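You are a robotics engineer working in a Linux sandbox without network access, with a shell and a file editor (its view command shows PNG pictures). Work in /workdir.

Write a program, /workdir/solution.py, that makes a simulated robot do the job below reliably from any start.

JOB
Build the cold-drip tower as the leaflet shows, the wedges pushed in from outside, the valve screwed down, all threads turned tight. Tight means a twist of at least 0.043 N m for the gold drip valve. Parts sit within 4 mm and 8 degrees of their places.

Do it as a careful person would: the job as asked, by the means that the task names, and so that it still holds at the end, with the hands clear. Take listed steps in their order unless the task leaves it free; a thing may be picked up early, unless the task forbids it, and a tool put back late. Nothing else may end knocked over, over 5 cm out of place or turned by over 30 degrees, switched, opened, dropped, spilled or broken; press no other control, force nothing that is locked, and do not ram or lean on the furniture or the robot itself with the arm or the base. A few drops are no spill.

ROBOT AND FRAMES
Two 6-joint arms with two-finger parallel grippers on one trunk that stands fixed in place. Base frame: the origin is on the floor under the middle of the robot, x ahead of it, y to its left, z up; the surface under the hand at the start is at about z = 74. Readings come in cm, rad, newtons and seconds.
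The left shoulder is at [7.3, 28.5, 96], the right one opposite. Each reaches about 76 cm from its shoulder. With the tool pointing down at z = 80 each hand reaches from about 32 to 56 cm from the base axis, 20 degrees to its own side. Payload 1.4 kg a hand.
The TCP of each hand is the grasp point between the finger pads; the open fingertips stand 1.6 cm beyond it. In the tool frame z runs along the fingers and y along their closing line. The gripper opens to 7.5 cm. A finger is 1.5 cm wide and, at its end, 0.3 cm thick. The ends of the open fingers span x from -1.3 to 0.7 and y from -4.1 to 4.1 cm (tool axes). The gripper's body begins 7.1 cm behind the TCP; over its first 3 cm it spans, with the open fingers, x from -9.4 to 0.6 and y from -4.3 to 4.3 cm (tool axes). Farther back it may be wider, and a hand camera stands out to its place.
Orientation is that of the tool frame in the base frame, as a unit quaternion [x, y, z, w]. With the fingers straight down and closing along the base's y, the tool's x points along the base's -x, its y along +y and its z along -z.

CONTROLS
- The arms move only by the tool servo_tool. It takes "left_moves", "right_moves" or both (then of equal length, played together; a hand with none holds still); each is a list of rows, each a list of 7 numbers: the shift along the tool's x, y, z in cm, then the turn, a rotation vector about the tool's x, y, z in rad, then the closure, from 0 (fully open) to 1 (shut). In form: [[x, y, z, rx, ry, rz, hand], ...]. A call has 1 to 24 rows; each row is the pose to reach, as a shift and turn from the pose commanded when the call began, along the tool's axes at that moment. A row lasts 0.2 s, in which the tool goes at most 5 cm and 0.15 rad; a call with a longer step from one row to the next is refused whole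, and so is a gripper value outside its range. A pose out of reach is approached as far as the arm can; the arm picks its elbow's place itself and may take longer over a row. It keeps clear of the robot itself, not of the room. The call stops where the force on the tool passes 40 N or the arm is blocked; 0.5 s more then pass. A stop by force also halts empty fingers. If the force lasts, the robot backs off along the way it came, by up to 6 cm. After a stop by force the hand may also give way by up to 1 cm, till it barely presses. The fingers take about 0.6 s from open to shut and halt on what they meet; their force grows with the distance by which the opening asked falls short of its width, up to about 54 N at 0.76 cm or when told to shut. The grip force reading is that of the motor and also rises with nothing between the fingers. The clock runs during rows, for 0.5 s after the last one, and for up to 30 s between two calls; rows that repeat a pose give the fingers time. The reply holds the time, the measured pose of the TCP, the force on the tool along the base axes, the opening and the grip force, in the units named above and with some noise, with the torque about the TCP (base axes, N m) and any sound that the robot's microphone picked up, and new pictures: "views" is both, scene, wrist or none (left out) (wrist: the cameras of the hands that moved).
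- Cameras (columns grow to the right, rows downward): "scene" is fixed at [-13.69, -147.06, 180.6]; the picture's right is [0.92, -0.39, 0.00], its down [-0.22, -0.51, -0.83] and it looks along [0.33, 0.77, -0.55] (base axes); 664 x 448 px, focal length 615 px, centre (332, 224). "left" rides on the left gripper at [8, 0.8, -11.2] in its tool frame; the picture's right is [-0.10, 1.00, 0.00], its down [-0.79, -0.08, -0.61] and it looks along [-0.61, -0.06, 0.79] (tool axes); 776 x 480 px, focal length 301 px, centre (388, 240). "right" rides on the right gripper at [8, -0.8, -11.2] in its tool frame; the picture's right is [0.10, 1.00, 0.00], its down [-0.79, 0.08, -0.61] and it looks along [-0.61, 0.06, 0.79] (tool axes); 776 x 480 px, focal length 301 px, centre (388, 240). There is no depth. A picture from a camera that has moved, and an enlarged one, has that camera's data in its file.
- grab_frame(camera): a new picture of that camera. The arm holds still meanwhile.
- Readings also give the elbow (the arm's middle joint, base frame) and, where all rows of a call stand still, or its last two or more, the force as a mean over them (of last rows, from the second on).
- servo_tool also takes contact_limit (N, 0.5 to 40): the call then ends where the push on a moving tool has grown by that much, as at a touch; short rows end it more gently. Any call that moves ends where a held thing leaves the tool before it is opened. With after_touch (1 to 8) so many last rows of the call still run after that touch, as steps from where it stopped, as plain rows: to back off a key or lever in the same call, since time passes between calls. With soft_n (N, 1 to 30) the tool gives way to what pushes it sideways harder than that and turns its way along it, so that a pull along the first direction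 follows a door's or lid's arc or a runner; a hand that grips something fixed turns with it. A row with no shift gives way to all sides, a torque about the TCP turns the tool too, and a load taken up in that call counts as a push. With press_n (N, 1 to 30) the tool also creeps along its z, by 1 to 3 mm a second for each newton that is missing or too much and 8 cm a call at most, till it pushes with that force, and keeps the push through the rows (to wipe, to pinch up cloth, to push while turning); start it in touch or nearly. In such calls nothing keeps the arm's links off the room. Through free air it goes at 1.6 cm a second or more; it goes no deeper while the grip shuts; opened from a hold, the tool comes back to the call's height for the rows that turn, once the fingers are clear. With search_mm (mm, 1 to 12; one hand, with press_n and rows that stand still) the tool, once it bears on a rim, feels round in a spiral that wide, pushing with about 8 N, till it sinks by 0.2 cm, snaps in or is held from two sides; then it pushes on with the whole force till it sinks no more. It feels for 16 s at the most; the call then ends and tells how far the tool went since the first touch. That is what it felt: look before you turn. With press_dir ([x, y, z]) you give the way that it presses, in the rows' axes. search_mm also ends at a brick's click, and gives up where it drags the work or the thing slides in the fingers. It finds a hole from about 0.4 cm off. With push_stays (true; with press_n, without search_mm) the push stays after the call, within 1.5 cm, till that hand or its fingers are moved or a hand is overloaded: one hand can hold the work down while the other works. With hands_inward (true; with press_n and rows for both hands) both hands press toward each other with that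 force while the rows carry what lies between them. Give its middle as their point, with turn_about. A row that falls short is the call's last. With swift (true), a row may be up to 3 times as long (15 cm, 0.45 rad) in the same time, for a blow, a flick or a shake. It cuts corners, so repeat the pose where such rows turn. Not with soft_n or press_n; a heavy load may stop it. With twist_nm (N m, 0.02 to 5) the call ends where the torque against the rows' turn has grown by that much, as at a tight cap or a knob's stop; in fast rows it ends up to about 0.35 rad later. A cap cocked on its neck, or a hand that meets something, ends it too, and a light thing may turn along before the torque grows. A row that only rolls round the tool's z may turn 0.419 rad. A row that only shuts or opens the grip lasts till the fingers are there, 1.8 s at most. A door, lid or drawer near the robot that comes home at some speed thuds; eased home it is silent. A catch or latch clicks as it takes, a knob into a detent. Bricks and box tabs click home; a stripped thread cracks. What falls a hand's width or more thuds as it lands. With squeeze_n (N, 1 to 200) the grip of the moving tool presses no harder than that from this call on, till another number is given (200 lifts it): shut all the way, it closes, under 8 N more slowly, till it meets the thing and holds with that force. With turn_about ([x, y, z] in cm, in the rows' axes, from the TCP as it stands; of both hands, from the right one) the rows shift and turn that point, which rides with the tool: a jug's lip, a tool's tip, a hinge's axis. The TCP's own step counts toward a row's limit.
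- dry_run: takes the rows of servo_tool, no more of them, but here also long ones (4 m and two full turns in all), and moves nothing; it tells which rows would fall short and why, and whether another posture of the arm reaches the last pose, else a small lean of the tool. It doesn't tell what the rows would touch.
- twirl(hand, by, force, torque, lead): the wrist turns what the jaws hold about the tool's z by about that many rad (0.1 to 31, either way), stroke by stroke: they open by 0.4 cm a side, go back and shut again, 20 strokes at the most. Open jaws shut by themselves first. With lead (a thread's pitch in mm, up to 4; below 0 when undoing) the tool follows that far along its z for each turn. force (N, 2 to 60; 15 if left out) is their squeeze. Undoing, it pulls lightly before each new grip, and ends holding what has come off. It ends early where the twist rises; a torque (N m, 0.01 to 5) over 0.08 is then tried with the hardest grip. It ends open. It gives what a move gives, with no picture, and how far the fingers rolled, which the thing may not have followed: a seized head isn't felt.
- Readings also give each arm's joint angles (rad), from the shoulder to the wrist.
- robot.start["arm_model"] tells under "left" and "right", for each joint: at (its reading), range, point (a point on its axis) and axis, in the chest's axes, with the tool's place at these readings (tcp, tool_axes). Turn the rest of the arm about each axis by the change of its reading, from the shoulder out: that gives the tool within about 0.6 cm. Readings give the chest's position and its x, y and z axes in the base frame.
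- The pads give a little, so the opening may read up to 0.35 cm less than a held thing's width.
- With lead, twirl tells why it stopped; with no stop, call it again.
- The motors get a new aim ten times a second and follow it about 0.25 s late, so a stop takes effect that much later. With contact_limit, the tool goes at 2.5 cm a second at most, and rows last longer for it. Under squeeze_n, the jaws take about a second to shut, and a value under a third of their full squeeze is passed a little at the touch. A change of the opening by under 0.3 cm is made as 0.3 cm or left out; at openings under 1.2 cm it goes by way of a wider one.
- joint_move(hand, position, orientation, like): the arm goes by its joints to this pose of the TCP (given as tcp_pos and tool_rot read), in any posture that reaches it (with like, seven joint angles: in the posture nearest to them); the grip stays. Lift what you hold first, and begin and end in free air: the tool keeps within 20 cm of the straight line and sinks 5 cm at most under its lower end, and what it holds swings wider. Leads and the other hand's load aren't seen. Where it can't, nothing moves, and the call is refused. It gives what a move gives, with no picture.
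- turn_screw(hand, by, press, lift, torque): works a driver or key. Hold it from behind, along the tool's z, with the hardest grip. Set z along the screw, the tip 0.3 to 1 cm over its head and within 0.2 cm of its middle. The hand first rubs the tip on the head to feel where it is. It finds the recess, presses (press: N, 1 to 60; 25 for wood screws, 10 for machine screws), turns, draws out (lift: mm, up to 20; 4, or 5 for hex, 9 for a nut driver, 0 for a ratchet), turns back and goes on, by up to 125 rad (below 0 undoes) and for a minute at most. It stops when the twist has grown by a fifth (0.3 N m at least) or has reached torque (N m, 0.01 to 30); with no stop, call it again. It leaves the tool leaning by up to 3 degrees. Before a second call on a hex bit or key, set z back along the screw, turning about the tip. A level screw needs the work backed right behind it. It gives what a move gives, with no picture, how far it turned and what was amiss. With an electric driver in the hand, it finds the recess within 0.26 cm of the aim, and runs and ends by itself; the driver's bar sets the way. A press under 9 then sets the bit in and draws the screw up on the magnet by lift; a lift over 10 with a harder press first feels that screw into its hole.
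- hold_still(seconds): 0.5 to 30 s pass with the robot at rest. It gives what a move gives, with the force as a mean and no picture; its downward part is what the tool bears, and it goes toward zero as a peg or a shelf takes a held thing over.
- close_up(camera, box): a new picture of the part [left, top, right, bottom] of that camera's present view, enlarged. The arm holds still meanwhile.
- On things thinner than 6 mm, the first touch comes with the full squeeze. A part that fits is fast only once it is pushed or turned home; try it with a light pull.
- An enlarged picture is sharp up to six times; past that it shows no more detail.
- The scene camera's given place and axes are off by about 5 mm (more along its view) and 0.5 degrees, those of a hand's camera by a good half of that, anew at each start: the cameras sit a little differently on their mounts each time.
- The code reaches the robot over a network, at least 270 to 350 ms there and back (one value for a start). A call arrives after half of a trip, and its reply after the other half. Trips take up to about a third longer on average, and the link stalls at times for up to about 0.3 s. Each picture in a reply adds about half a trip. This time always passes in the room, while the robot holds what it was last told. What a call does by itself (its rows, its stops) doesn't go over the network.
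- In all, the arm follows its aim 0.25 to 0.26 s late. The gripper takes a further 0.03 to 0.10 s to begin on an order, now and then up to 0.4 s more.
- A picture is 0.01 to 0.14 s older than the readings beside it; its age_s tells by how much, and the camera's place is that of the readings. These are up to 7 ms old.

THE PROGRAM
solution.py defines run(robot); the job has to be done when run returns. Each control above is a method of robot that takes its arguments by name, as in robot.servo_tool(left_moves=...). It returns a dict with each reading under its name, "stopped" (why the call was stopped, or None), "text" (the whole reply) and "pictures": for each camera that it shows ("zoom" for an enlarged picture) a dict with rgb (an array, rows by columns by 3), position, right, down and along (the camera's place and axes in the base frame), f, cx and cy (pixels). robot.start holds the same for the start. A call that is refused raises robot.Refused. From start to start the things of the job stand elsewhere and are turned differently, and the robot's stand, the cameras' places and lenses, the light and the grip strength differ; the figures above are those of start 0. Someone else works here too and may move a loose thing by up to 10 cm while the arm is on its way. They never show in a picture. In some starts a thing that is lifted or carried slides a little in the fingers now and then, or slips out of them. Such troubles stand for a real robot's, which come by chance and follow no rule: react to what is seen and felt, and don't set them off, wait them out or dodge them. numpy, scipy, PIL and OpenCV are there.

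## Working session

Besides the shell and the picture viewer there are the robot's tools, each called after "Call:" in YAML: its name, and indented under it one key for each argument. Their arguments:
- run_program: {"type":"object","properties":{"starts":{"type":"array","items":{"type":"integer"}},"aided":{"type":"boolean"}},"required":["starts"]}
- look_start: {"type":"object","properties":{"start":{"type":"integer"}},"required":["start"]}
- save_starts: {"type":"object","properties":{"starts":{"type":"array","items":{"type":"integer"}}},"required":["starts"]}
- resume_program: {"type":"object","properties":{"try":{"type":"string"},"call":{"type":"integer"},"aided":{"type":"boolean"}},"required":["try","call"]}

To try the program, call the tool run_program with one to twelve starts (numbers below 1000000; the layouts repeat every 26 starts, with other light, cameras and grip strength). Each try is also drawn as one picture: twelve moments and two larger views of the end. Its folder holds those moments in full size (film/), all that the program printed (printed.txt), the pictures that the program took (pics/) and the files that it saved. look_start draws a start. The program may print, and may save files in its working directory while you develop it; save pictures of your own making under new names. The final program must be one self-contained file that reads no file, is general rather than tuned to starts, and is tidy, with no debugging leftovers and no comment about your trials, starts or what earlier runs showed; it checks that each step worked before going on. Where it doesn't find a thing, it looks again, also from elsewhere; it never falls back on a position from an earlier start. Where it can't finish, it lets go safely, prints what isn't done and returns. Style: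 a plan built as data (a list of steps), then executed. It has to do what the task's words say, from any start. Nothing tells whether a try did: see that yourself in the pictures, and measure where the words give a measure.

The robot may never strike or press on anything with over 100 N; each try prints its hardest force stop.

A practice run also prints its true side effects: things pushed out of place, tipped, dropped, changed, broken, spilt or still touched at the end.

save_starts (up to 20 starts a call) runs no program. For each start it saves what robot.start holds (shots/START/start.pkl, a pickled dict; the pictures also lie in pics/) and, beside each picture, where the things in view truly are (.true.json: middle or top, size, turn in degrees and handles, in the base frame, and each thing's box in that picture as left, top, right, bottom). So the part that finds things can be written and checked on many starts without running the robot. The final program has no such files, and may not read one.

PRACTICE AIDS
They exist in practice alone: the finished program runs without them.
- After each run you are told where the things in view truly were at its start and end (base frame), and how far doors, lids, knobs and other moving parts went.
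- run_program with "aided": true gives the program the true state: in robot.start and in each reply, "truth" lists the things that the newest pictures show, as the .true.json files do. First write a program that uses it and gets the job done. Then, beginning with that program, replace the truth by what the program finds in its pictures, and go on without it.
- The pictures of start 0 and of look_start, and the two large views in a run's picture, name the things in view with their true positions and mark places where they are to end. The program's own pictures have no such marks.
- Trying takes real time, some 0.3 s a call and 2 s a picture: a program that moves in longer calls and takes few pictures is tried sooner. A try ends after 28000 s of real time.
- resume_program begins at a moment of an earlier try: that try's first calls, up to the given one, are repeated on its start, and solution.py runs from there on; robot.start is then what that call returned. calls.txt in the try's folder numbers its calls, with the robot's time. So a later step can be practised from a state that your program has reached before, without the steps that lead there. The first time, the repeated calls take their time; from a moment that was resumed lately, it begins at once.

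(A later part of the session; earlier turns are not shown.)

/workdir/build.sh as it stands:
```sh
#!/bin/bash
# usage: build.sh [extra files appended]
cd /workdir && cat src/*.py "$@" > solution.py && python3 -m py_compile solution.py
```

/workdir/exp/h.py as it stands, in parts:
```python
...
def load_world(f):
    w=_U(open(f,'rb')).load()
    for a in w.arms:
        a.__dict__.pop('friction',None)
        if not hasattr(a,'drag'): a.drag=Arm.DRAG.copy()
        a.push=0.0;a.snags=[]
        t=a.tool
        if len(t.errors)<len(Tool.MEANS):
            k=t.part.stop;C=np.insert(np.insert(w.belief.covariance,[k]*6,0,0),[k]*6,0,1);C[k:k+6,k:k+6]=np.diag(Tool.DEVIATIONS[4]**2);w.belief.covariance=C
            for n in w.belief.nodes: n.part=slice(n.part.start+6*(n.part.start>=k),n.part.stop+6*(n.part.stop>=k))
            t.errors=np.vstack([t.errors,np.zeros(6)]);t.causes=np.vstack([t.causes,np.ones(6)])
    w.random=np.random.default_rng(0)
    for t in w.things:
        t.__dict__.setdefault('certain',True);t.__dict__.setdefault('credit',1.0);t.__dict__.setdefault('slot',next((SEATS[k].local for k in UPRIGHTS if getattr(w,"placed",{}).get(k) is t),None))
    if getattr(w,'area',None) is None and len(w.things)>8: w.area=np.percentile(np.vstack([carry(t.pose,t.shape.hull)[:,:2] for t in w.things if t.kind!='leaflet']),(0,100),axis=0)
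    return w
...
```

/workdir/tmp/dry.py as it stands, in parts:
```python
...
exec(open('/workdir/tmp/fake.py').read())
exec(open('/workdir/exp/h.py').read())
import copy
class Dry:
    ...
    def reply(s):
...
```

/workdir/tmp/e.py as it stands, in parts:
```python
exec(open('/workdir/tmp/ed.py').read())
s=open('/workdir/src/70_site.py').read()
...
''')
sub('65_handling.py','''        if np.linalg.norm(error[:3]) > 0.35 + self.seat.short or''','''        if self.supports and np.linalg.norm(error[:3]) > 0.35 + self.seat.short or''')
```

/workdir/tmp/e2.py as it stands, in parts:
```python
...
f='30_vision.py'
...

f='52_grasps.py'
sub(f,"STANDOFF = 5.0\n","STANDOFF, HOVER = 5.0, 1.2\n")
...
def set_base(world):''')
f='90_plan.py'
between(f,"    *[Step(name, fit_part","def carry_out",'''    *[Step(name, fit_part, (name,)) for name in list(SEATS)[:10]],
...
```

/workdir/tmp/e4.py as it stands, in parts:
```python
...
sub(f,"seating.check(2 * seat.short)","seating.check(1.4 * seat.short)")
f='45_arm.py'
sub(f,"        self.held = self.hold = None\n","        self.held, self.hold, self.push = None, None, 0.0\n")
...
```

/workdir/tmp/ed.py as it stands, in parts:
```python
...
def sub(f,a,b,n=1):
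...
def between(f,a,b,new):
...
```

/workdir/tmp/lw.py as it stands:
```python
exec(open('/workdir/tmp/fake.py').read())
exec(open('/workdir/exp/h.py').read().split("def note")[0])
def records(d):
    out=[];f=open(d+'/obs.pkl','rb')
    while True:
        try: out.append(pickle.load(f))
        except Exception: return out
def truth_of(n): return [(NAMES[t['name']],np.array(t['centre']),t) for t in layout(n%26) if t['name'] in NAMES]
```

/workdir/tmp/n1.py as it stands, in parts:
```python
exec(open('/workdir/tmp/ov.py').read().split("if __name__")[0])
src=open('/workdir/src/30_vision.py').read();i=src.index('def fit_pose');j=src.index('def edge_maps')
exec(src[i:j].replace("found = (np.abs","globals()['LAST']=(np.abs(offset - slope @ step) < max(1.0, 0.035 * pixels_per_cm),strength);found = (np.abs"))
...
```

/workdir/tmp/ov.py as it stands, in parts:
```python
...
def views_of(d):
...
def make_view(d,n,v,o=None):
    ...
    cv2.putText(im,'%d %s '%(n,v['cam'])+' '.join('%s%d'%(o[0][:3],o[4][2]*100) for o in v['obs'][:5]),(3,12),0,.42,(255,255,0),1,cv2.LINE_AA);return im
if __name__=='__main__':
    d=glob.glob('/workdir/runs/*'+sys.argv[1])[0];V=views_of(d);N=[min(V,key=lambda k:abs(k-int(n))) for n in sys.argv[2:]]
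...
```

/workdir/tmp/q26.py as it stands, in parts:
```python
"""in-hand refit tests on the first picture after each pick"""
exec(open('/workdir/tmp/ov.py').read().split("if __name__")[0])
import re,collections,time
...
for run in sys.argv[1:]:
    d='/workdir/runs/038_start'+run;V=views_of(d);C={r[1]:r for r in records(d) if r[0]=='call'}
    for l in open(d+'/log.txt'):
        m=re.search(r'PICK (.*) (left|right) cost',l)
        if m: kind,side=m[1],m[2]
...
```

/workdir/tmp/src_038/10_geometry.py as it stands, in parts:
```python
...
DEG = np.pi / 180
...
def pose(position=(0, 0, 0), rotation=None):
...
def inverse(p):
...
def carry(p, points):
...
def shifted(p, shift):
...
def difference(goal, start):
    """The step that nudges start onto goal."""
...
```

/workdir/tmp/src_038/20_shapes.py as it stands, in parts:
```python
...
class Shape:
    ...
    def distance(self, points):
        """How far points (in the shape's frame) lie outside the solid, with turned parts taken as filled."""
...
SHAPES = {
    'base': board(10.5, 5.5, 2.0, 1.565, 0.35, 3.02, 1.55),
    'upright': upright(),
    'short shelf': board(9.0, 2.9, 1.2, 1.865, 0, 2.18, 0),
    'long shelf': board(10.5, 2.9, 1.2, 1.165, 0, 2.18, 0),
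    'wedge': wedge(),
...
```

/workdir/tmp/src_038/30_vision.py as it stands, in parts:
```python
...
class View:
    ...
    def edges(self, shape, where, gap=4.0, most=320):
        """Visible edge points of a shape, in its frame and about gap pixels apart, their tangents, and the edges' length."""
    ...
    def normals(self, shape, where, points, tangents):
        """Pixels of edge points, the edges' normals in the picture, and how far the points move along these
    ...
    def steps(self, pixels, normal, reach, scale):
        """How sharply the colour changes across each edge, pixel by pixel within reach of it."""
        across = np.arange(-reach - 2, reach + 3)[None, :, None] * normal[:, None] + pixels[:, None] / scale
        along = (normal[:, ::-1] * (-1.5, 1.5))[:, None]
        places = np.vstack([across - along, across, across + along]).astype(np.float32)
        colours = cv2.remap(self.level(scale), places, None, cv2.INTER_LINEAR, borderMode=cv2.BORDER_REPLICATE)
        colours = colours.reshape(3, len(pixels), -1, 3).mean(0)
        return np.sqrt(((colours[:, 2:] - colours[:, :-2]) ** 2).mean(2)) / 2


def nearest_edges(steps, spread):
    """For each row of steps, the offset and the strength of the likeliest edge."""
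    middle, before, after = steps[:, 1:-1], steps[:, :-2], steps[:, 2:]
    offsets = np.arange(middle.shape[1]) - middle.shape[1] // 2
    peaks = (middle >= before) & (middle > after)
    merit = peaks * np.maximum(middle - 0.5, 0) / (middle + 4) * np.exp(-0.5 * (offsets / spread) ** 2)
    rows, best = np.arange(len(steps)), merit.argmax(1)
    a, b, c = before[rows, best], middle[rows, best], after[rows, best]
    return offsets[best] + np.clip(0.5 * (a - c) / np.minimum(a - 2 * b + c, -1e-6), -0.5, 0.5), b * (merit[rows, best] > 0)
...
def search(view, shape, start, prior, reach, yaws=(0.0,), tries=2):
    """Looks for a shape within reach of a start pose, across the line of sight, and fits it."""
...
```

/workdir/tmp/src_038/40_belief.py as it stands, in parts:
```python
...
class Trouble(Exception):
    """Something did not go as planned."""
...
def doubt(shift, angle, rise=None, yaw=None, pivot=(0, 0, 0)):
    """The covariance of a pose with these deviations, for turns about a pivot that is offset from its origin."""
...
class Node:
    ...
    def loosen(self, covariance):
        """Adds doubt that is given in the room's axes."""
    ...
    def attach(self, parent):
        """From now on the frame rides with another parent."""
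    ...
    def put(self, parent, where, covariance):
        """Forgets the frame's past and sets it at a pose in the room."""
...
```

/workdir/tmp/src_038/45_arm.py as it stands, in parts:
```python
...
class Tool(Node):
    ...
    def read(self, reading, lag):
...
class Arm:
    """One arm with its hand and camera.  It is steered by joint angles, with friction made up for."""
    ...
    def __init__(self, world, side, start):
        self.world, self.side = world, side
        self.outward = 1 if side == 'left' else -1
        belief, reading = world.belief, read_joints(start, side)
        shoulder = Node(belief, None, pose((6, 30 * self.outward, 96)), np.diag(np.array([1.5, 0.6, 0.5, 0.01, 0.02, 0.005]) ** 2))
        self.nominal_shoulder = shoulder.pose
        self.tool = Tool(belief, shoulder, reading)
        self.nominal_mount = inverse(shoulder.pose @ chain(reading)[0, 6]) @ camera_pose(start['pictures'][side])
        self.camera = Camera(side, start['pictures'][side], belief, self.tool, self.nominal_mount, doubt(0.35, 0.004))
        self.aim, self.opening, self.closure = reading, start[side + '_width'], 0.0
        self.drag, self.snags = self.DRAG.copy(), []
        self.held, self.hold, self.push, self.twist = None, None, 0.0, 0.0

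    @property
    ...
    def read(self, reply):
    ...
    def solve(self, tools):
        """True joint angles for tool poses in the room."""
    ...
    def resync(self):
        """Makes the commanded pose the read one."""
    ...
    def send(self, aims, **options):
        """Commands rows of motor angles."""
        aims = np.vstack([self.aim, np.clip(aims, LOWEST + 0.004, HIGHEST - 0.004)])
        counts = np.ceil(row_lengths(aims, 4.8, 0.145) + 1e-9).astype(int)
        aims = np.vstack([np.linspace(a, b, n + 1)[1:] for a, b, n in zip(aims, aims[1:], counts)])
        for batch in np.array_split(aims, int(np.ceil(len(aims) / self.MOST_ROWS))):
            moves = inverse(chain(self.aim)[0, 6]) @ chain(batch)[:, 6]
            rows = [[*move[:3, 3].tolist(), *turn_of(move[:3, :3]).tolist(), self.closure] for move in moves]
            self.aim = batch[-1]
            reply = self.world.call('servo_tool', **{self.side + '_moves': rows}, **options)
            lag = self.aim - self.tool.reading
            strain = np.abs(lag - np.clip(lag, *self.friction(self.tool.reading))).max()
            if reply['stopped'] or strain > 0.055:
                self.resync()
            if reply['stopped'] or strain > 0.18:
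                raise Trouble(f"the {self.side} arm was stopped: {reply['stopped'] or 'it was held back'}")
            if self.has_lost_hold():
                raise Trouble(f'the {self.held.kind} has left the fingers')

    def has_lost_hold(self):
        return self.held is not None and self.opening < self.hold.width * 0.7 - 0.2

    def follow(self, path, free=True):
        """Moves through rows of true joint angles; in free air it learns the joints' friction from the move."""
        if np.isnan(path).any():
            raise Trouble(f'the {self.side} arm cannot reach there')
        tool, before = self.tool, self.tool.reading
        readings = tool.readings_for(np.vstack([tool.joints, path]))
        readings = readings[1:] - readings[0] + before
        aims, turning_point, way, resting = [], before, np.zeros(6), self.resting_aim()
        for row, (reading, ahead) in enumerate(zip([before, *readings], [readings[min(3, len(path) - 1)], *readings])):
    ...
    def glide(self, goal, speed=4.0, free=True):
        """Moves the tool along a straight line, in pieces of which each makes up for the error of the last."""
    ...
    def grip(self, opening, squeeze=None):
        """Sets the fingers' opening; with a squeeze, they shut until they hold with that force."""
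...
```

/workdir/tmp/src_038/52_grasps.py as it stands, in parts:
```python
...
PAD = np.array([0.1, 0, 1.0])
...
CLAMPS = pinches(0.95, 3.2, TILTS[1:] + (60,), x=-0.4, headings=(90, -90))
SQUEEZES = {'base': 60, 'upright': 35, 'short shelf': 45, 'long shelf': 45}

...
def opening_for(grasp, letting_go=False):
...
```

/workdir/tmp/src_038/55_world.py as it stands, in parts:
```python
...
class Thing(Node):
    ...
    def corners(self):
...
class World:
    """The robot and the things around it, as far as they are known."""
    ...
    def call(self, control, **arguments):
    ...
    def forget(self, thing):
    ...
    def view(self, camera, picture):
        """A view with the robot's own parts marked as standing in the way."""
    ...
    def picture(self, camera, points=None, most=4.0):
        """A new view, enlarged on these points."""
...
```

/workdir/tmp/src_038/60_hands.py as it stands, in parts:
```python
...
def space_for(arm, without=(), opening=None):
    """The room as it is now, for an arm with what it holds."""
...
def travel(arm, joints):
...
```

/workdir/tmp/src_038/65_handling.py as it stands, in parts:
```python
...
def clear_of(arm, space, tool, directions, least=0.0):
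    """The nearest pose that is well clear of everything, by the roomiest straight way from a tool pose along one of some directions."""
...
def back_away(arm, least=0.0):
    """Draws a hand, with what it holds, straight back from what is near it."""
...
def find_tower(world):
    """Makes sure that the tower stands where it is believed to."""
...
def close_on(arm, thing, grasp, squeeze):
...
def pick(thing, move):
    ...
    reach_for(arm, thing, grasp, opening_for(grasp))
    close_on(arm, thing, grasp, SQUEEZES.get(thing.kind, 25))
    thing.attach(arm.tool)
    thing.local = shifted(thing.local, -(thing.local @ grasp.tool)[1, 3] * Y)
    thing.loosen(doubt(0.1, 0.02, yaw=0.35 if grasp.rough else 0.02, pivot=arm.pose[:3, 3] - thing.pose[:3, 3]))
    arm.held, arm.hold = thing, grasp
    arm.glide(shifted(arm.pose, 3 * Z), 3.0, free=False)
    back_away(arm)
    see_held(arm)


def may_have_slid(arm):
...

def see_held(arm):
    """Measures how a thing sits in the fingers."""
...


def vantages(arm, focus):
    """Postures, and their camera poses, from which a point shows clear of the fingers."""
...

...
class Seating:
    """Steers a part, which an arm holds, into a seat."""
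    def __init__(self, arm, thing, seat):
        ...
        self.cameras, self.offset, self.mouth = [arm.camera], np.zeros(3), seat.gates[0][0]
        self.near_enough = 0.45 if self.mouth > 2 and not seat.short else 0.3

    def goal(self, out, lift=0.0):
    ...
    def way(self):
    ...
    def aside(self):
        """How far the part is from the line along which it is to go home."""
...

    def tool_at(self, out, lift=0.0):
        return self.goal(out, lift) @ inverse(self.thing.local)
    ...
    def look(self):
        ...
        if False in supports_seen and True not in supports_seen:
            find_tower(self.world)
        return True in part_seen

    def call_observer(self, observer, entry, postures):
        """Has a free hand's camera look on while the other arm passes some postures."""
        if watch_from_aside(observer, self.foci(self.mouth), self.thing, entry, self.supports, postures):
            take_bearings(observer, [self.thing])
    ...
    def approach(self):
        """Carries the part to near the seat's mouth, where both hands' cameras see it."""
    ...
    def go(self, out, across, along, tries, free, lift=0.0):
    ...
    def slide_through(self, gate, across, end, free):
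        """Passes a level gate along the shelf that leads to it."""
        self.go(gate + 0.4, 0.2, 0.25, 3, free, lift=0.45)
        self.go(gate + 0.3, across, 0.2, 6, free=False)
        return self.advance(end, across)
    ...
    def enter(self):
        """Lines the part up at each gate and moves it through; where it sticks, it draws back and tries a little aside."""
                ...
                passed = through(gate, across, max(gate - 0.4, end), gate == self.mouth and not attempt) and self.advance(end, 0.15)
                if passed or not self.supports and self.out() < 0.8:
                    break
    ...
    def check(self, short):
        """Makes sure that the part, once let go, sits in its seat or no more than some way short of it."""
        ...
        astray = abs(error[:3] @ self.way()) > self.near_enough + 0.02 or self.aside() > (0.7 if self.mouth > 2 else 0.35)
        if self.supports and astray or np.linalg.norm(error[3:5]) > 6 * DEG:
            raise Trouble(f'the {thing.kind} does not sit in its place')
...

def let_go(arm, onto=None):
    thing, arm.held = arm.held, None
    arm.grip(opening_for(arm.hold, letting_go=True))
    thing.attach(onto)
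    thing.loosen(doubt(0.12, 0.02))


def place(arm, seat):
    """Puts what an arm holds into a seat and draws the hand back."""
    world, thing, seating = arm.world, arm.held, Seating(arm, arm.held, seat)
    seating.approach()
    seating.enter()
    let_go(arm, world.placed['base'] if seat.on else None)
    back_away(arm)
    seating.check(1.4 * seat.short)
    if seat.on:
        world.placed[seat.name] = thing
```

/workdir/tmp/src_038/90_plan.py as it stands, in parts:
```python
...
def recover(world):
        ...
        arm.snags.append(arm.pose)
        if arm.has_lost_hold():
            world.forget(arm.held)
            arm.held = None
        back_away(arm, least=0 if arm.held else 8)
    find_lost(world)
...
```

View /workdir/tmp/v.png

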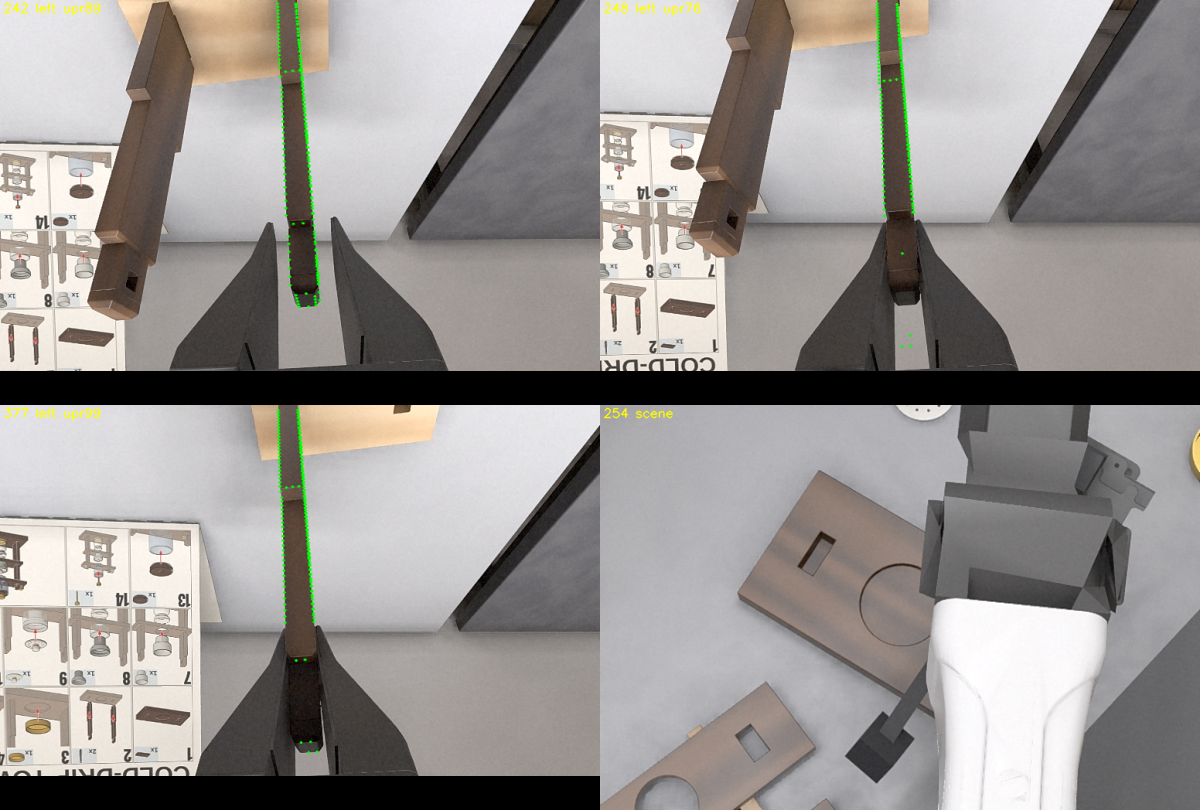

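```bash
cd /workdir && awk '$1>=248 && $1<=360' runs/038_start35/log.txt | cut -c1-210 | head -40
```

```text
 248  412.5   held [ 0.41 -0.4   0.62  0.24  4.53 -2.54] w 1.16
 248  412.5 PLACE first upright
 263  439.0   cams [[23.0, 16.0, 104.0], [46.0, -18.0, 89.0]]
 266  443.7   steer l upright z3.55 [1.6 0.2 1.5] [-14 -18 -18] x0.7 F [0.8, 0.6, -4.8] w 1.19 bas72 l:upr79 r:bas88 r:upr46! r:upr73 l:bas67 l:upr65 r:bas97 r:upr80
 269  447.4   steer l upright z2.31 [ 0.9 -1.1  1. ] [ 0 -2 -2] x0.9 F [4.6, -3.9, 2.2] w 1.19  l:bas63 l:upr65 r:bas95 r:upr71
 275  454.8   DROP upright False gate 1.6 out 1.89 [-1.3  3.1]  r:upr82 l:bas61 l:upr64 r:bas97 r:upr83
 278  458.3   steer l upright z2.37 [ 1.3 -1.8  0.4] [-10  -4  12] x2.3 F [4.6, -2.6, 0.9] w 1.19  l:bas74 l:upr62 r:bas96 r:upr83
 281  461.9   steer l upright z2.24 [ 1.8 -2.5  1.7] [-15  -7  13] x2.4 F [-3.8, 4.8, -4.0] w 1.19  l:bas75 l:upr63 r:bas96 r:upr80
 284  465.6   steer l upright z2.18 [ 1.7 -2.5  2.3] [-16  -7  14] x2.0 F [-3.5, 4.9, -4.3] w 1.19  l:bas74 l:upr64 r:bas97 r:upr81
 287  469.0   steer l upright z2.27 [ 1.4 -1.3  1.5] [-12  -8  11] x1.2 F [-1.8, 3.5, -3.8] w 1.19  l:bas74 l:upr67 r:bas96 r:upr80
 290  472.5   steer l upright z2.30 [ 1.2 -0.9  1.2] [-11  -8  12] x1.0 F [-1.9, 3.2, -3.7] w 1.19  l:bas77 l:upr67 r:bas96 r:upr81
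 296  479.8   DROP upright False gate 1.6 out 1.7 [0.2 0.3]  r:upr81 l:bas80 l:upr65 r:bas96 r:upr82
 299  483.4   steer l upright z2.47 [ 1.2  1.  -0.5] [-14  -9  13] x2.0 F [1.3, -2.8, -2.2] w 1.19  l:bas79 l:upr66 r:bas96 r:upr81
 302  486.8   steer l upright z2.47 [ 0.3  0.6 -0.5] [-16  -5  20] x1.1 F [1.9, -2.2, -0.8] w 1.19  l:bas81 l:upr66 r:bas96 r:upr82
 305  490.4   steer l upright z2.47 [ 0.2  0.6 -0.5] [-15  -6  20] x1.1 F [0.0, -1.5, -2.4] w 1.19  l:bas80 l:upr66 r:bas96 r:upr84
 308  493.8   steer l upright z2.48 [ 0.3  0.5 -0.5] [-16  -6  21] x1.1 F [-0.1, -0.9, -2.1] w 1.19  l:bas83 l:upr67 r:bas97 r:upr82
 311  497.3   steer l upright z2.47 [ 0.3  0.5 -0.4] [-16  -5  22] x1.1 F [-0.1, -1.2, -1.2] w 1.19  l:bas82 l:upr68 r:bas96 r:upr83
 314  500.7   steer l upright z2.48 [ 0.3  0.4 -0.4] [-16  -5  23] x1.2 F [1.0, -1.3, -0.5] w 1.19  l:bas82 l:upr65 r:bas96 r:upr84
 317  504.2   steer l upright z2.47 [ 0.4  0.3 -0.4] [-18  -5  24] x1.3 F [0.5, -0.6, -1.1] w 1.19  l:bas84 l:upr66 r:bas96 r:upr84
 320  507.6   steer l upright z2.48 [ 0.3  0.3 -0.4] [-18  -5  24] x1.2 F [0.8, -2.1, -1.5] w 1.19  l:bas82 l:upr65 r:bas96 r:upr81
 326  515.1   DROP upright False gate 1.6 out 1.68 [0.1 0.7]  r:upr78 l:bas76 l:upr67 r:bas96 r:upr78
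 329  518.9   steer l upright z2.49 [ 1.4 -1.6 -0.3] [-6 -5  6] x2.5 F [4.7, -4.1, 1.7] w 1.19  l:bas81 l:upr71 r:bas96 r:upr82
 332  522.4   steer l upright z2.41 [ 0.5 -0.4  0.6] [-9 -8  7] x0.5 F [-4.0, 4.8, -3.2] w 1.19  l:bas80 l:upr68 r:bas96 r:upr85
 338  529.8   DROP upright False gate 1.6 out 1.7 [-0.4  0.6]  r:upr80 l:bas79 l:upr69 r:bas95 r:upr82
 341  533.5   steer l upright z2.25 [ 2.4 -2.4  2.3] [-20  -7  19] x2.0 F [-3.9, 3.0, -3.7] w 1.19  l:bas85 l:upr68 r:bas96 r:upr83
 344  536.9   steer l upright z2.55 [-0.4  1.  -0.7] [-14  -1  19] x1.0 F [-4.3, 3.3, -5.3] w 1.19  l:bas94 l:upr66 r:bas96 r:upr80
 347  540.5   steer l upright z2.41 [ 0.9 -0.7  0.9] [-16  -4  20] x0.9 F [-1.1, 0.1, 2.0] w 1.19  l:bas85 l:upr65 r:bas97 r:upr83
 353  547.7   DROP upright True gate 1.6 out 1.45 [0.7 0.3]  r:upr79 l:bas76 l:upr68 r:bas98 r:upr79
 356  551.4   steer l upright z0.67 [ 0.2  0.4 -1.6] [-2  2  2] x1.6 F [3.2, -5.2, 2.7] w 1.19  l:bas75 l:upr68 r:bas99 r:upr92
 360  557.5   check [ -0.5   0.5  -0.5 -18.5 -11.2   8.3] :bas78 l:upr97 r:bas97 r:upr84
```

```bash
cd /workdir && cat > tmp/q27.py <<'E'
"""in-hand slide search on the first picture after each pick: level edges only"""
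exec(open('/workdir/tmp/ov.py').read().split("if __name__")[0])
import re,collections,time
class W: things=[]
def fit(view,sh,where,cov):
    view.source=type('S',(),{'pose':view.camera});return World.fit(W,view,sh,where,cov)[0]
def level_support(view,sh,where):
    points,tangents,_=view.edges(sh,where,gap=2.0,most=2000)
    keep=np.abs(tangents@where[2,:3])<0.5
    if keep.sum()<6: return -1
    pixels,normal,_=view.normals(sh,where,points[keep],tangents[keep])
    return (view.steps(pixels,normal,1,1).max(1)>max(1.0,3*view.grain)).mean()
def one(run):
    out=[]
    d='/workdir/runs/038_start'+run;V=views_of(d);C={r[1]:r for r in records(d) if r[0]=='call'}
    for l in open(d+'/log.txt'):
        m=re.search(r'PICK (.*) (left|right) cost',l)
        if m: kind,side=m[1],m[2]
        if '   held [' not in l or kind not in('upright',): continue
        n=int(l[:4]);o=V[n]['obs'][0];view=make_view(d,n,V[n],o);sh=SHAPES[kind];tool=C[max(k for k in C if k<n)][6][side=='right'];pad=carry(tool,PAD);s=run+' %d:'%n
        for up in (0,1.2,3.0):
            where=shifted(o[3],up*Z);narrow=fit(view,sh,where,o[5])
            F=[fit(view,sh,shifted(where,-sl*Z),doubt(0.15,0.02,rise=0.3,pivot=pad-where[:3,3])) for sl in np.arange(0.5,3.6,0.5)];b=max(F,key=lambda f:f.support+0.4*level_support(view,sh,f.pose))
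            s+=' | %d/%d>%d/%d(%.1f)'%(narrow.support*100,level_support(view,sh,narrow.pose)*100,b.support*100,level_support(view,sh,b.pose)*100,(carry(b.pose@inverse(o[3]),pad)-pad)[2])
        out.append(s)
    return out
from multiprocessing import Pool
for o in Pool(12).map(one,sys.argv[1:]): print('\n'.join(o))
E
nproc; time python3 tmp/q27.py 9 35 26 27 28 30 31 32 33 38 39 41
```

```text
2
9 281: | 98/94>98/94(-0.1) | 92/88>99/100(-0.2) | 80/60>99/97(-0.0)
9 358: | 98/100>97/90(-0.3) | 96/94>98/100(0.1) | 86/82>98/100(0.4)
35 248: | 76/74>91/97(-1.7) | 77/90>95/97(-1.8) | 73/77>78/92(2.1)
35 377: | 99/100>96/82(-0.4) | 96/91>99/100(0.1) | 84/59>99/100(0.0)
26 278: | 89/100>93/100(-0.3) | 90/92>95/100(-0.2) | 83/81>92/100(-0.3)
26 353: | 84/100>85/100(-0.1) | 74/68>84/100(-0.2) | 68/81>85/100(-0.1)
27 211: | 72/95>97/100(-0.2) | 65/83>95/100(-0.2) | 50/80>93/100(-0.2)
27 261: | 85/100>81/100(-0.1) | 54/67>84/100(-0.2) | 50/30>85/100(-0.1)
28 106: | 97/91>99/100(-0.3) | 90/71>99/100(-0.2) | 80/80>99/100(-0.1)
28 162: | 100/100>100/100(-0.1) | 88/77>100/100(-0.1) | 82/57>100/100(0.1)
30 245: | 70/100>69/100(-0.1) | 67/87>72/95(0.1) | 58/81>73/97(0.1)
30 301: | 79/97>78/100(-0.2) | 74/93>79/100(0.1) | 67/78>77/100(-0.2)
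31 187: | 70/100>65/100(-0.1) | 60/78>69/100(0.3) | 48/44>71/100(0.2)
31 239: | 68/90>68/100(-0.2) | 58/67>68/100(-0.3) | 64/31>69/100(-0.2)
32 374: | 61/92>64/100(-0.2) | 56/84>63/100(-0.2) | 49/80>64/100(-0.2)
32 487: | 61/97>62/100(-0.1) | 57/88>61/100(-0.1) | 51/86>61/100(-0.1)
33 307: | 73/100>71/88(-0.1) | 65/60>74/100(0.1) | 55/38>75/97(0.1)
33 358: | 89/100>90/100(0.1) | 80/57>89/100(-0.0) | 81/100>91/100(0.1)
38 223: | 98/100>100/100(-0.1) | 87/75>100/100(-0.1) | 72/7>100/100(-0.1)
38 278: | 100/100>98/100(0.1) | 87/50>100/100(0.1) | 81/14>100/100(0.1)
39 206: | 98/98>95/91(-0.2) | 95/98>97/100(0.2) | 86/90>98/98(0.1)
39 261: | 86/100>87/100(0.0) | 80/89>86/100(0.0) | 68/64>86/100(0.0)
41 159: | 99/100>98/100(-0.2) | 91/88>99/100(-0.3) | 86/84>99/100(-0.0)
41 205: | 96/100>99/97(-0.1) | 89/64>99/97(-0.1) | 79/56>98/100(0.1)
real	0m15.446s
user	0m28.382s
sys	0m1.120s
```

```bash
cd /workdir && cat > tmp/q27.py <<'E'
"""in-hand slide search on the first picture after each pick"""
exec(open('/workdir/tmp/ov.py').read().split("if __name__")[0])
import re,collections,time
class W: things=[]
def fit(view,sh,where,cov):
    view.source=type('S',(),{'pose':view.camera});return World.fit(W,view,sh,where,cov)[0]
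def level_support(view,sh,where):
    points,tangents,_=view.edges(sh,where,gap=2.0,most=2000)
    keep=np.abs(tangents@where[2,:3])<0.5
    if keep.sum()<6: return 0
    pixels,normal,_=view.normals(sh,where,points[keep],tangents[keep])
    return (view.steps(pixels,normal,1,1).max(1)>max(1.0,3*view.grain)).mean()
def one(run):
    out=[]
    d='/workdir/runs/038_start'+run;V=views_of(d);C={r[1]:r for r in records(d) if r[0]=='call'}
    for l in open(d+'/log.txt'):
        m=re.search(r'PICK (.*) (left|right) cost',l)
        if m: kind,side=m[1],m[2]
        if '   held [' not in l: continue
        n=int(l[:4]);o=V[n]['obs'][0];view=make_view(d,n,V[n],o);sh=SHAPES[kind];tool=C[max(k for k in C if k<n)][6][side=='right'];pad=carry(tool,PAD)
        top=min(carry(o[3],sh.corners)[:,2].max()-pad[2]+1.0,3.6)
        for up in (0,1.2,3.0):
            if up>top: continue
            where=shifted(o[3],up*Z)
            F=[fit(view,sh,shifted(where,-sl*Z),doubt(0.15,0.02,rise=0.3,pivot=pad-where[:3,3])) for sl in np.arange(0,top,0.5)]
            out.append((run,n,kind,up,[(f.support,level_support(view,sh,f.pose),np.linalg.norm(carry(f.pose@inverse(where),pad)-pad),np.linalg.norm(carry(f.pose@inverse(o[3]),pad)-pad),f.length) for f in F]))
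    return out
from multiprocessing import Pool
R=sum(Pool(2).map(one,sys.argv[1:]),[]);pickle.dump(R,open('/workdir/tmp/q27.pkl','wb'))
E
cat > tmp/q28.py <<'E'
import pickle,numpy as np,collections
R=pickle.load(open('/workdir/tmp/q27.pkl','rb'))
for wl,bonus in ((0,0),(0,0.03),(0,.06),(0.4,0),(0.4,0.05)):
    fa=[];miss=collections.Counter();tot=collections.Counter()
    for run,n,kind,up,F in R:
        F=np.array(F);b=F[(F[:,0]+wl*F[:,1]+bonus*(F[:,2]<0.6)).argmax()]
        if up==0:
            if b[2]>0.6: fa.append((run,n,kind,round(b[2],1),int(F[0,0]*100),int(b[0]*100)))
        else:
            tot[kind]+=1;miss[kind]+=b[3]>0.6
    print(wl,bonus,'alarms',fa,'miss',{k:'%d/%d'%(miss[k],tot[k]) for k in tot if miss[k]})
E
time python3 tmp/q27.py 9 35 26 27 28 30 31 32 33 38 39 41; python3 tmp/q28.py
```

```text
0 0 alarms [('9', 982, 'wedge', np.float64(1.0), 36, 37), ('35', 248, 'upright', np.float64(1.7), 76, 91), ('35', 1105, 'blue glass', np.float64(2.6), 25, 42), ('31', 187, 'upright', np.float64(3.5), 68, 70), ('31', 239, 'upright', np.float64(3.6), 69, 73), ('32', 374, 'upright', np.float64(3.5), 61, 69), ('32', 487, 'upright', np.float64(3.5), 60, 65)] miss {'upright': '1/48', 'blue glass': '2/20'}
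0 0.03 alarms [('35', 248, 'upright', np.float64(1.7), 76, 91), ('35', 1105, 'blue glass', np.float64(2.6), 25, 42), ('31', 239, 'upright', np.float64(3.6), 69, 73), ('32', 374, 'upright', np.float64(3.5), 61, 69), ('32', 487, 'upright', np.float64(3.5), 60, 65)] miss {'upright': '5/48', 'blue glass': '2/20'}
0 0.06 alarms [('35', 248, 'upright', np.float64(1.7), 76, 91), ('35', 1105, 'blue glass', np.float64(2.6), 25, 42)] miss {'upright': '18/48', 'wedge': '1/23', 'blue glass': '2/20'}
0.4 0 alarms [('9', 982, 'wedge', np.float64(1.0), 36, 37), ('35', 248, 'upright', np.float64(1.7), 76, 91), ('35', 1105, 'blue glass', np.float64(2.6), 25, 42)] miss {'upright': '2/48', 'wedge': '1/23', 'blue glass': '2/20'}
0.4 0.05 alarms [('35', 248, 'upright', np.float64(1.7), 76, 91), ('35', 1105, 'blue glass', np.float64(2.6), 25, 42)] miss {'upright': '7/48', 'wedge': '1/23', 'blue glass': '2/20'}
real	0m47.800s
user	1m29.911s
sys	0m0.437s
```

```bash
cd /workdir && cat > tmp/e1.py <<'E'
exec(open('/workdir/tmp/ed.py').read())
sub('30_vision.py','''        return np.sqrt(((colours[:, 2:] - colours[:, :-2]) ** 2).mean(2)) / 2
''','''        return np.sqrt(((colours[:, 2:] - colours[:, :-2]) ** 2).mean(2)) / 2

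    def level_support(self, shape, where):
        """What part of a shape's level edges, which tell its height, is found."""
        points, tangents, _ = self.edges(shape, where, gap=2.0, most=2000)
        level = np.abs(tangents @ where[2, :3]) < 0.5
        if level.sum() < 6:
            return 0.0
        pixels, normal, _ = self.normals(shape, where, points[level], tangents[level])
        return (self.steps(pixels, normal, 1, 1).max(1) > max(1.0, 3 * self.grain)).mean()
''')
sub('45_arm.py','''        self.drag, self.snags = self.DRAG.copy(), []
        self.held, self.hold, self.push, self.twist = None, None, 0.0, 0.0
''','''        self.drag, self.snags, self.push, self.twist = self.DRAG.copy(), [], 0.0, 0.0
        self.held, self.hold, self.gripped, self.taken_at, self.slipped = None, None, 0.0, None, False
''')
sub('45_arm.py','''            if reply['stopped'] or strain > 0.055:
                self.resync()
            if reply['stopped'] or strain > 0.18:
                raise Trouble(f"the {self.side} arm was stopped: {reply['stopped'] or 'it was held back'}")
            if self.has_lost_hold():
                raise Trouble(f'the {self.held.kind} has left the fingers')

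    def has_lost_hold(self):
        return self.held is not None and self.opening < self.hold.width * 0.7 - 0.2
''','''            if reply['stopped'] or strain > 0.055:
                self.resync()
            if self.held and ('left the tool' in str(reply['stopped']) or self.opening < 0.8 * self.gripped - 0.3):
                self.slip()
            if reply['stopped'] or strain > 0.18:
                raise Trouble(f"the {self.side} arm was stopped: {reply['stopped'] or 'it was held back'}")

    def take(self, thing, grasp):
        self.held, self.hold, self.gripped, self.taken_at, self.slipped = thing, grasp, self.opening, self.pose, False

    def slip(self):
        self.slipped = True
        raise Trouble(f'the {self.held.kind} has slipped')

    def release(self, opening):
        self.held, self.slipped = None, False
        self.grip(opening)
''')
sub('65_handling.py','''    close_on(arm, thing, grasp, SQUEEZES.get(thing.kind, 25))
    thing.attach(arm.tool)
''','''    close_on(arm, thing, grasp, SQUEEZES.get(thing.kind, 25))
    in_mortise = thing.kind == 'wedge' and thing.parent
    thing.attach(arm.tool)
''')
sub('65_handling.py','''    arm.held, arm.hold = thing, grasp
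''','''    arm.take(thing, grasp)
    if in_mortise:
        arm.glide(shifted(arm.pose, -1.5 * thing.pose[:3, 0]), 3.0, free=False)
''')
between('65_handling.py','def see_held(arm):','def vantages(','''def find_slide(arm):
    """Looks whether a tall thing has slid down between the fingers; gives the view and the distance."""
    world, thing, pad = arm.world, arm.held, carry(arm.pose, PAD)
    most = min(thing.corners[:, 2].max() - pad[2] + 1.0, 3.6)
    if thing.kind not in TALL:
        return world.picture(arm.camera, thing.corners), 0.0
    view = world.picture(arm.camera, np.vstack([thing.corners, thing.corners - most / 2 * Z]))
    leeway = doubt(0.15, 0.02, rise=0.3, pivot=pad - thing.pose[:3, 3])
    fit = max((world.fit(view, thing.shape, shifted(thing.pose, -slide * Z), leeway, thing)[0] for slide in np.arange(0, max(most, 1), 0.5)),
              key=lambda fit: fit.support + 0.4 * view.level_support(thing.shape, fit.pose))
    slide = np.linalg.norm(carry(fit.pose @ inverse(thing.pose), pad) - pad)
    if slide < 0.6 or fit.support < 0.35:
        return view, 0.0
    thing.put(arm.tool, fit.pose, leeway)
    return view, slide


def see_held(arm):
    """Measures how a thing sits in the fingers, and makes sure that they hold it well."""
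    may_have_slid(arm)
    view, slide = find_slide(arm)
    if (arm.world.follow(view, arm.held) is False or slide > 1.1) and arm.held.kind != 'upright':
        arm.slip()


def set_back(arm):
    """Sets a thing that is badly held back where it was taken."""
    thing, before = arm.held, arm.taken_at @ inverse(arm.hold.tool)
    goal = shifted(arm.taken_at, max((before - arm.taken_at @ thing.local)[2, 3] - 0.2, 0.3) * Z)
    if np.linalg.norm(difference(goal, arm.pose) * (1, 1, 0, 10, 10, 10)) > 2:
        travel(arm, arm.solve(clear_of(arm, space_for(arm), goal, [Z], least=4.0)))
    arm.glide(goal, 3.0, free=False)
    arm.release(opening_for(arm.hold))
    thing.put(None, before, doubt(0.6, 0.02, rise=0.2, yaw=0.2))


def mend_hold(arm):
    """Sees to a thing that has slipped: it has left the fingers, or they have caught it again."""
    arm.world.call('hold_still', seconds=1.5)
    arm.gripped = arm.opening
    if arm.opening < 0.25:
        arm.world.forget(arm.held)
        return arm.release(0.0)
    find_slide(arm)
    if arm.held.kind != 'upright':
        set_back(arm)
    arm.slipped = False


''')
sub('52_grasps.py','''SQUEEZES = {''','''TALL = ('upright', 'carafe', 'brewing glass', 'blue glass')
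SQUEEZES = {''')
sub('65_handling.py','''        self.near_enough = 0.45 if self.mouth > 2 and not seat.short else 0.3
''','''        self.near_enough, self.misses = 0.45 if self.mouth > 2 and not seat.short else 0.3, 0
''')
sub('65_handling.py','''    def tool_at(self, out, lift=0.0):''','''    def caught(self):
        """Whether a wedge or the valve is so far in that drawing it back could drag the tower along."""
        return self.seat.short > 0 and self.out() < 1.75 * self.seat.short + 0.3 and self.aside() < 0.6

    def dropped_in(self):
        """Whether the part has slipped where it can only fall into its seat."""
        return self.arm.slipped and self.way()[2] > 0.9 and self.out() < self.mouth + 0.8 and self.aside() < 0.6

    def tool_at(self, out, lift=0.0):''')
sub('65_handling.py','''            find_tower(self.world)
        return True in part_seen
''','''            find_tower(self.world)
        self.misses = self.misses + 1 if False in part_seen and True not in part_seen else 0
        if self.arm.held and self.misses > 2:
            raise Trouble(f'the {self.thing.kind} is not to be seen in the fingers')
        return True in part_seen
''')
sub('65_handling.py','''        self.go(gate + 0.4, 0.2, 0.25, 3, free, lift=0.45)
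''','''        if self.out() < gate + 0.1:
            self.go(gate + 0.4, 0.3, 0.25, 2, free)
        self.go(gate + 0.4, 0.2, 0.25, 3, free, lift=0.45)
''')
sub('65_handling.py','''                if passed or not self.supports and self.out() < 0.8:''','''                if passed or self.caught() or not self.supports and self.out() < 0.8:''')
sub('65_handling.py','''np.linalg.norm(error[3:5]) > 6 * DEG:''','''np.linalg.norm(error[3:5]) > (15 if short else 6) * DEG:''')
between('65_handling.py','def let_go(arm, onto=None):',None,'''def let_go(arm, onto=None):
    thing = arm.held
    arm.release(opening_for(arm.hold, letting_go=True))
    thing.attach(onto)
    thing.loosen(doubt(0.12, 0.02))


def place(arm, seat):
    """Puts what an arm holds into a seat and draws the hand back."""
    world, thing, seating = arm.world, arm.held, Seating(arm, arm.held, seat)
    seating.approach()
    try:
        seating.enter()
    except Trouble:
        seating.offset = np.zeros(3)
        if seating.dropped_in():
            thing.put(arm.tool, seating.goal(seat.short), doubt(0.2, 0.03))
        elif not seating.caught():
            raise
    let_go(arm, world.placed['base'] if seat.on else None)
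    back_away(arm)
    seating.check(1.75 * seat.short)
    if seat.on:
        world.placed[seat.name] = thing
''')
sub('90_plan.py','''        if arm.has_lost_hold():
            world.forget(arm.held)
            arm.held = None
''','''        if arm.slipped:
            mend_hold(arm)
''')
sub('exp/h.py','''        a.push=0.0;a.snags=[]
''','''        a.push=0.0;a.snags=[]
        for k,v in dict(gripped=a.opening,taken_at=None,slipped=False).items(): a.__dict__.setdefault(k,v)
''')
E
cat tmp/ed.py; python3 tmp/e1.py; grep -n "has_lost_hold\|\.held *=\|\.held,.*=" src/*.py exp/h.py tmp/dry.py tmp/lw.py; sed -n '/^def see_held/,/^def vantages/p' src/65_handling.py | tail -8
```

```text
def _p(f): return f if f.startswith('/') else '/workdir/'+f if '/' in f else '/workdir/src/'+f
def sub(f,a,b,n=1):
    p=_p(f);s=open(p).read()
    assert s.count(a)>=1,(f,a[:60]);assert n!=1 or s.count(a)==1,('many',f,a[:60])
    open(p,'w').write(s.replace(a,b))
def between(f,a,b,new):
    p=_p(f);s=open(p).read();i=s.index(a);j=s.index(b,i+1) if b else len(s)
    open(p,'w').write(s[:i]+new+s[j:])
src/45_arm.py:113:        self.held, self.hold, self.gripped, self.taken_at, self.slipped = None, None, 0.0, None, False
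src/45_arm.py:195:        self.held, self.hold, self.gripped, self.taken_at, self.slipped = thing, grasp, self.opening, self.pose, False
src/45_arm.py:202:        self.held, self.slipped = None, False
        return arm.release(0.0)
    find_slide(arm)
    if arm.held.kind != 'upright':
        set_back(arm)
    arm.slipped = False


def vantages(arm, focus):
```

```bash
cd /workdir && cat > tmp/e1.py <<'E'
exec(open('/workdir/tmp/ed.py').read())
sub('45_arm.py','''or self.opening < 0.8 * self.gripped - 0.3):''','''or self.has_lost_hold()):''')
sub('45_arm.py','''    def slip(self):''','''    def has_lost_hold(self):
        return self.opening < 0.8 * self.gripped - 0.3

    def slip(self):''')
sub('65_handling.py','''        """Whether the part has slipped where it can only fall into its seat."""
        return self.arm.slipped and''','''        """Whether the part has left the fingers where it can only fall into its seat."""
        return self.arm.has_lost_hold() and''')
E
python3 tmp/e1.py; ./build.sh exp/h.py
ls runs/038_start30/w_* runs/038_start35/w_* runs/038_start41/w_* | xargs -n1 basename | tr '\n' ' '; (time python3 tmp/dry.py 9 8) 2>&1 | tail -8; grep -E "TROUBLE|ERROR" tmp/dry9.txt tmp/dry8.txt | head
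```

```text
w_0127_look-over-the-table_160.8.pkl w_0128_draw-in-what-is-out-of-reach_162.3.pkl w_0129_choose-the-site_193.7.pkl w_0225_set-the-base_364.0.pkl w_0284_first-upright_458.6.pkl w_0363_second-upright_566.0.pkl w_0425_dish_682.0.pkl w_2409_carafe_3013.7.pkl w_2411_clear-the-left-hand_3019.2.pkl w_2413_clear-the-right-hand_3026.0.pkl w_0159_look-over-the-table_201.8.pkl w_0186_draw-in-what-is-out-of-reach_263.0.pkl w_0187_choose-the-site_294.4.pkl w_0230_set-the-base_383.7.pkl w_0361_first-upright_560.3.pkl w_0413_second-upright_644.2.pkl w_0463_dish_734.1.pkl w_0515_carafe_832.1.pkl w_0572_collar_929.6.pkl w_0674_short-shelf_1058.6.pkl w_0727_brewing-glass_1145.3.pkl w_0785_basket_1237.5.pkl w_0840_spreader_1327.8.pkl w_0901_long-shelf_1420.2.pkl w_0956_first-wedge_1512.0.pkl w_0976_press-the-first-wedge-home_1555.3.pkl w_1072_second-wedge_1707.1.pkl w_1090_press-the-second-wedge-home_1736.7.pkl w_3139_blue-glass_4136.4.pkl w_3142_clear-the-left-hand_4146.8.pkl w_3145_clear-the-right-hand_4155.6.pkl w_0100_look-over-the-table_121.6.pkl w_0101_draw-in-what-is-out-of-reach_123.1.pkl w_0102_choose-the-site_146.7.pkl w_0142_set-the-base_222.0.pkl w_0188_first-upright_298.6.pkl w_0234_second-upright_372.6.pkl w_0290_dish_477.6.pkl w_0341_carafe_578.3.pkl w_0420_collar_718.8.pkl w_0529_short-shelf_861.3.pkl w_0575_brewing-glass_940.6.pkl w_0632_basket_1032.4.pkl w_0674_spreader_1108.5.pkl w_0763_long-shelf_1240.2.pkl w_0817_first-wedge_1347.5.pkl w_0836_press-the-first-wedge-home_1386.3.pkl w_1201_second-wedge_1952.4.pkl w_1204_clear-the-left-hand_1963.1.pkl w_1206_clear-the-right-hand_1969.8.pkl 9: robot 1665s pics 544 cpu 143s []
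8: robot 1801s pics 599 cpu 114s []
short shelf: the fingers missed the short shelf

real	2m23.253s
user	4m14.201s
sys	0m0.693s
tmp/dry8.txt: 339  513.5 TROUBLE the fingers missed the short shelf
```

```bash
cd /workdir && rm -rf tmp/src_039; cp -r src tmp/src_039; df -h /workdir | tail -1; du -sh runs
```

```text
/dev/vda        252G   12G   70G  15% /
9.9G	runs
```

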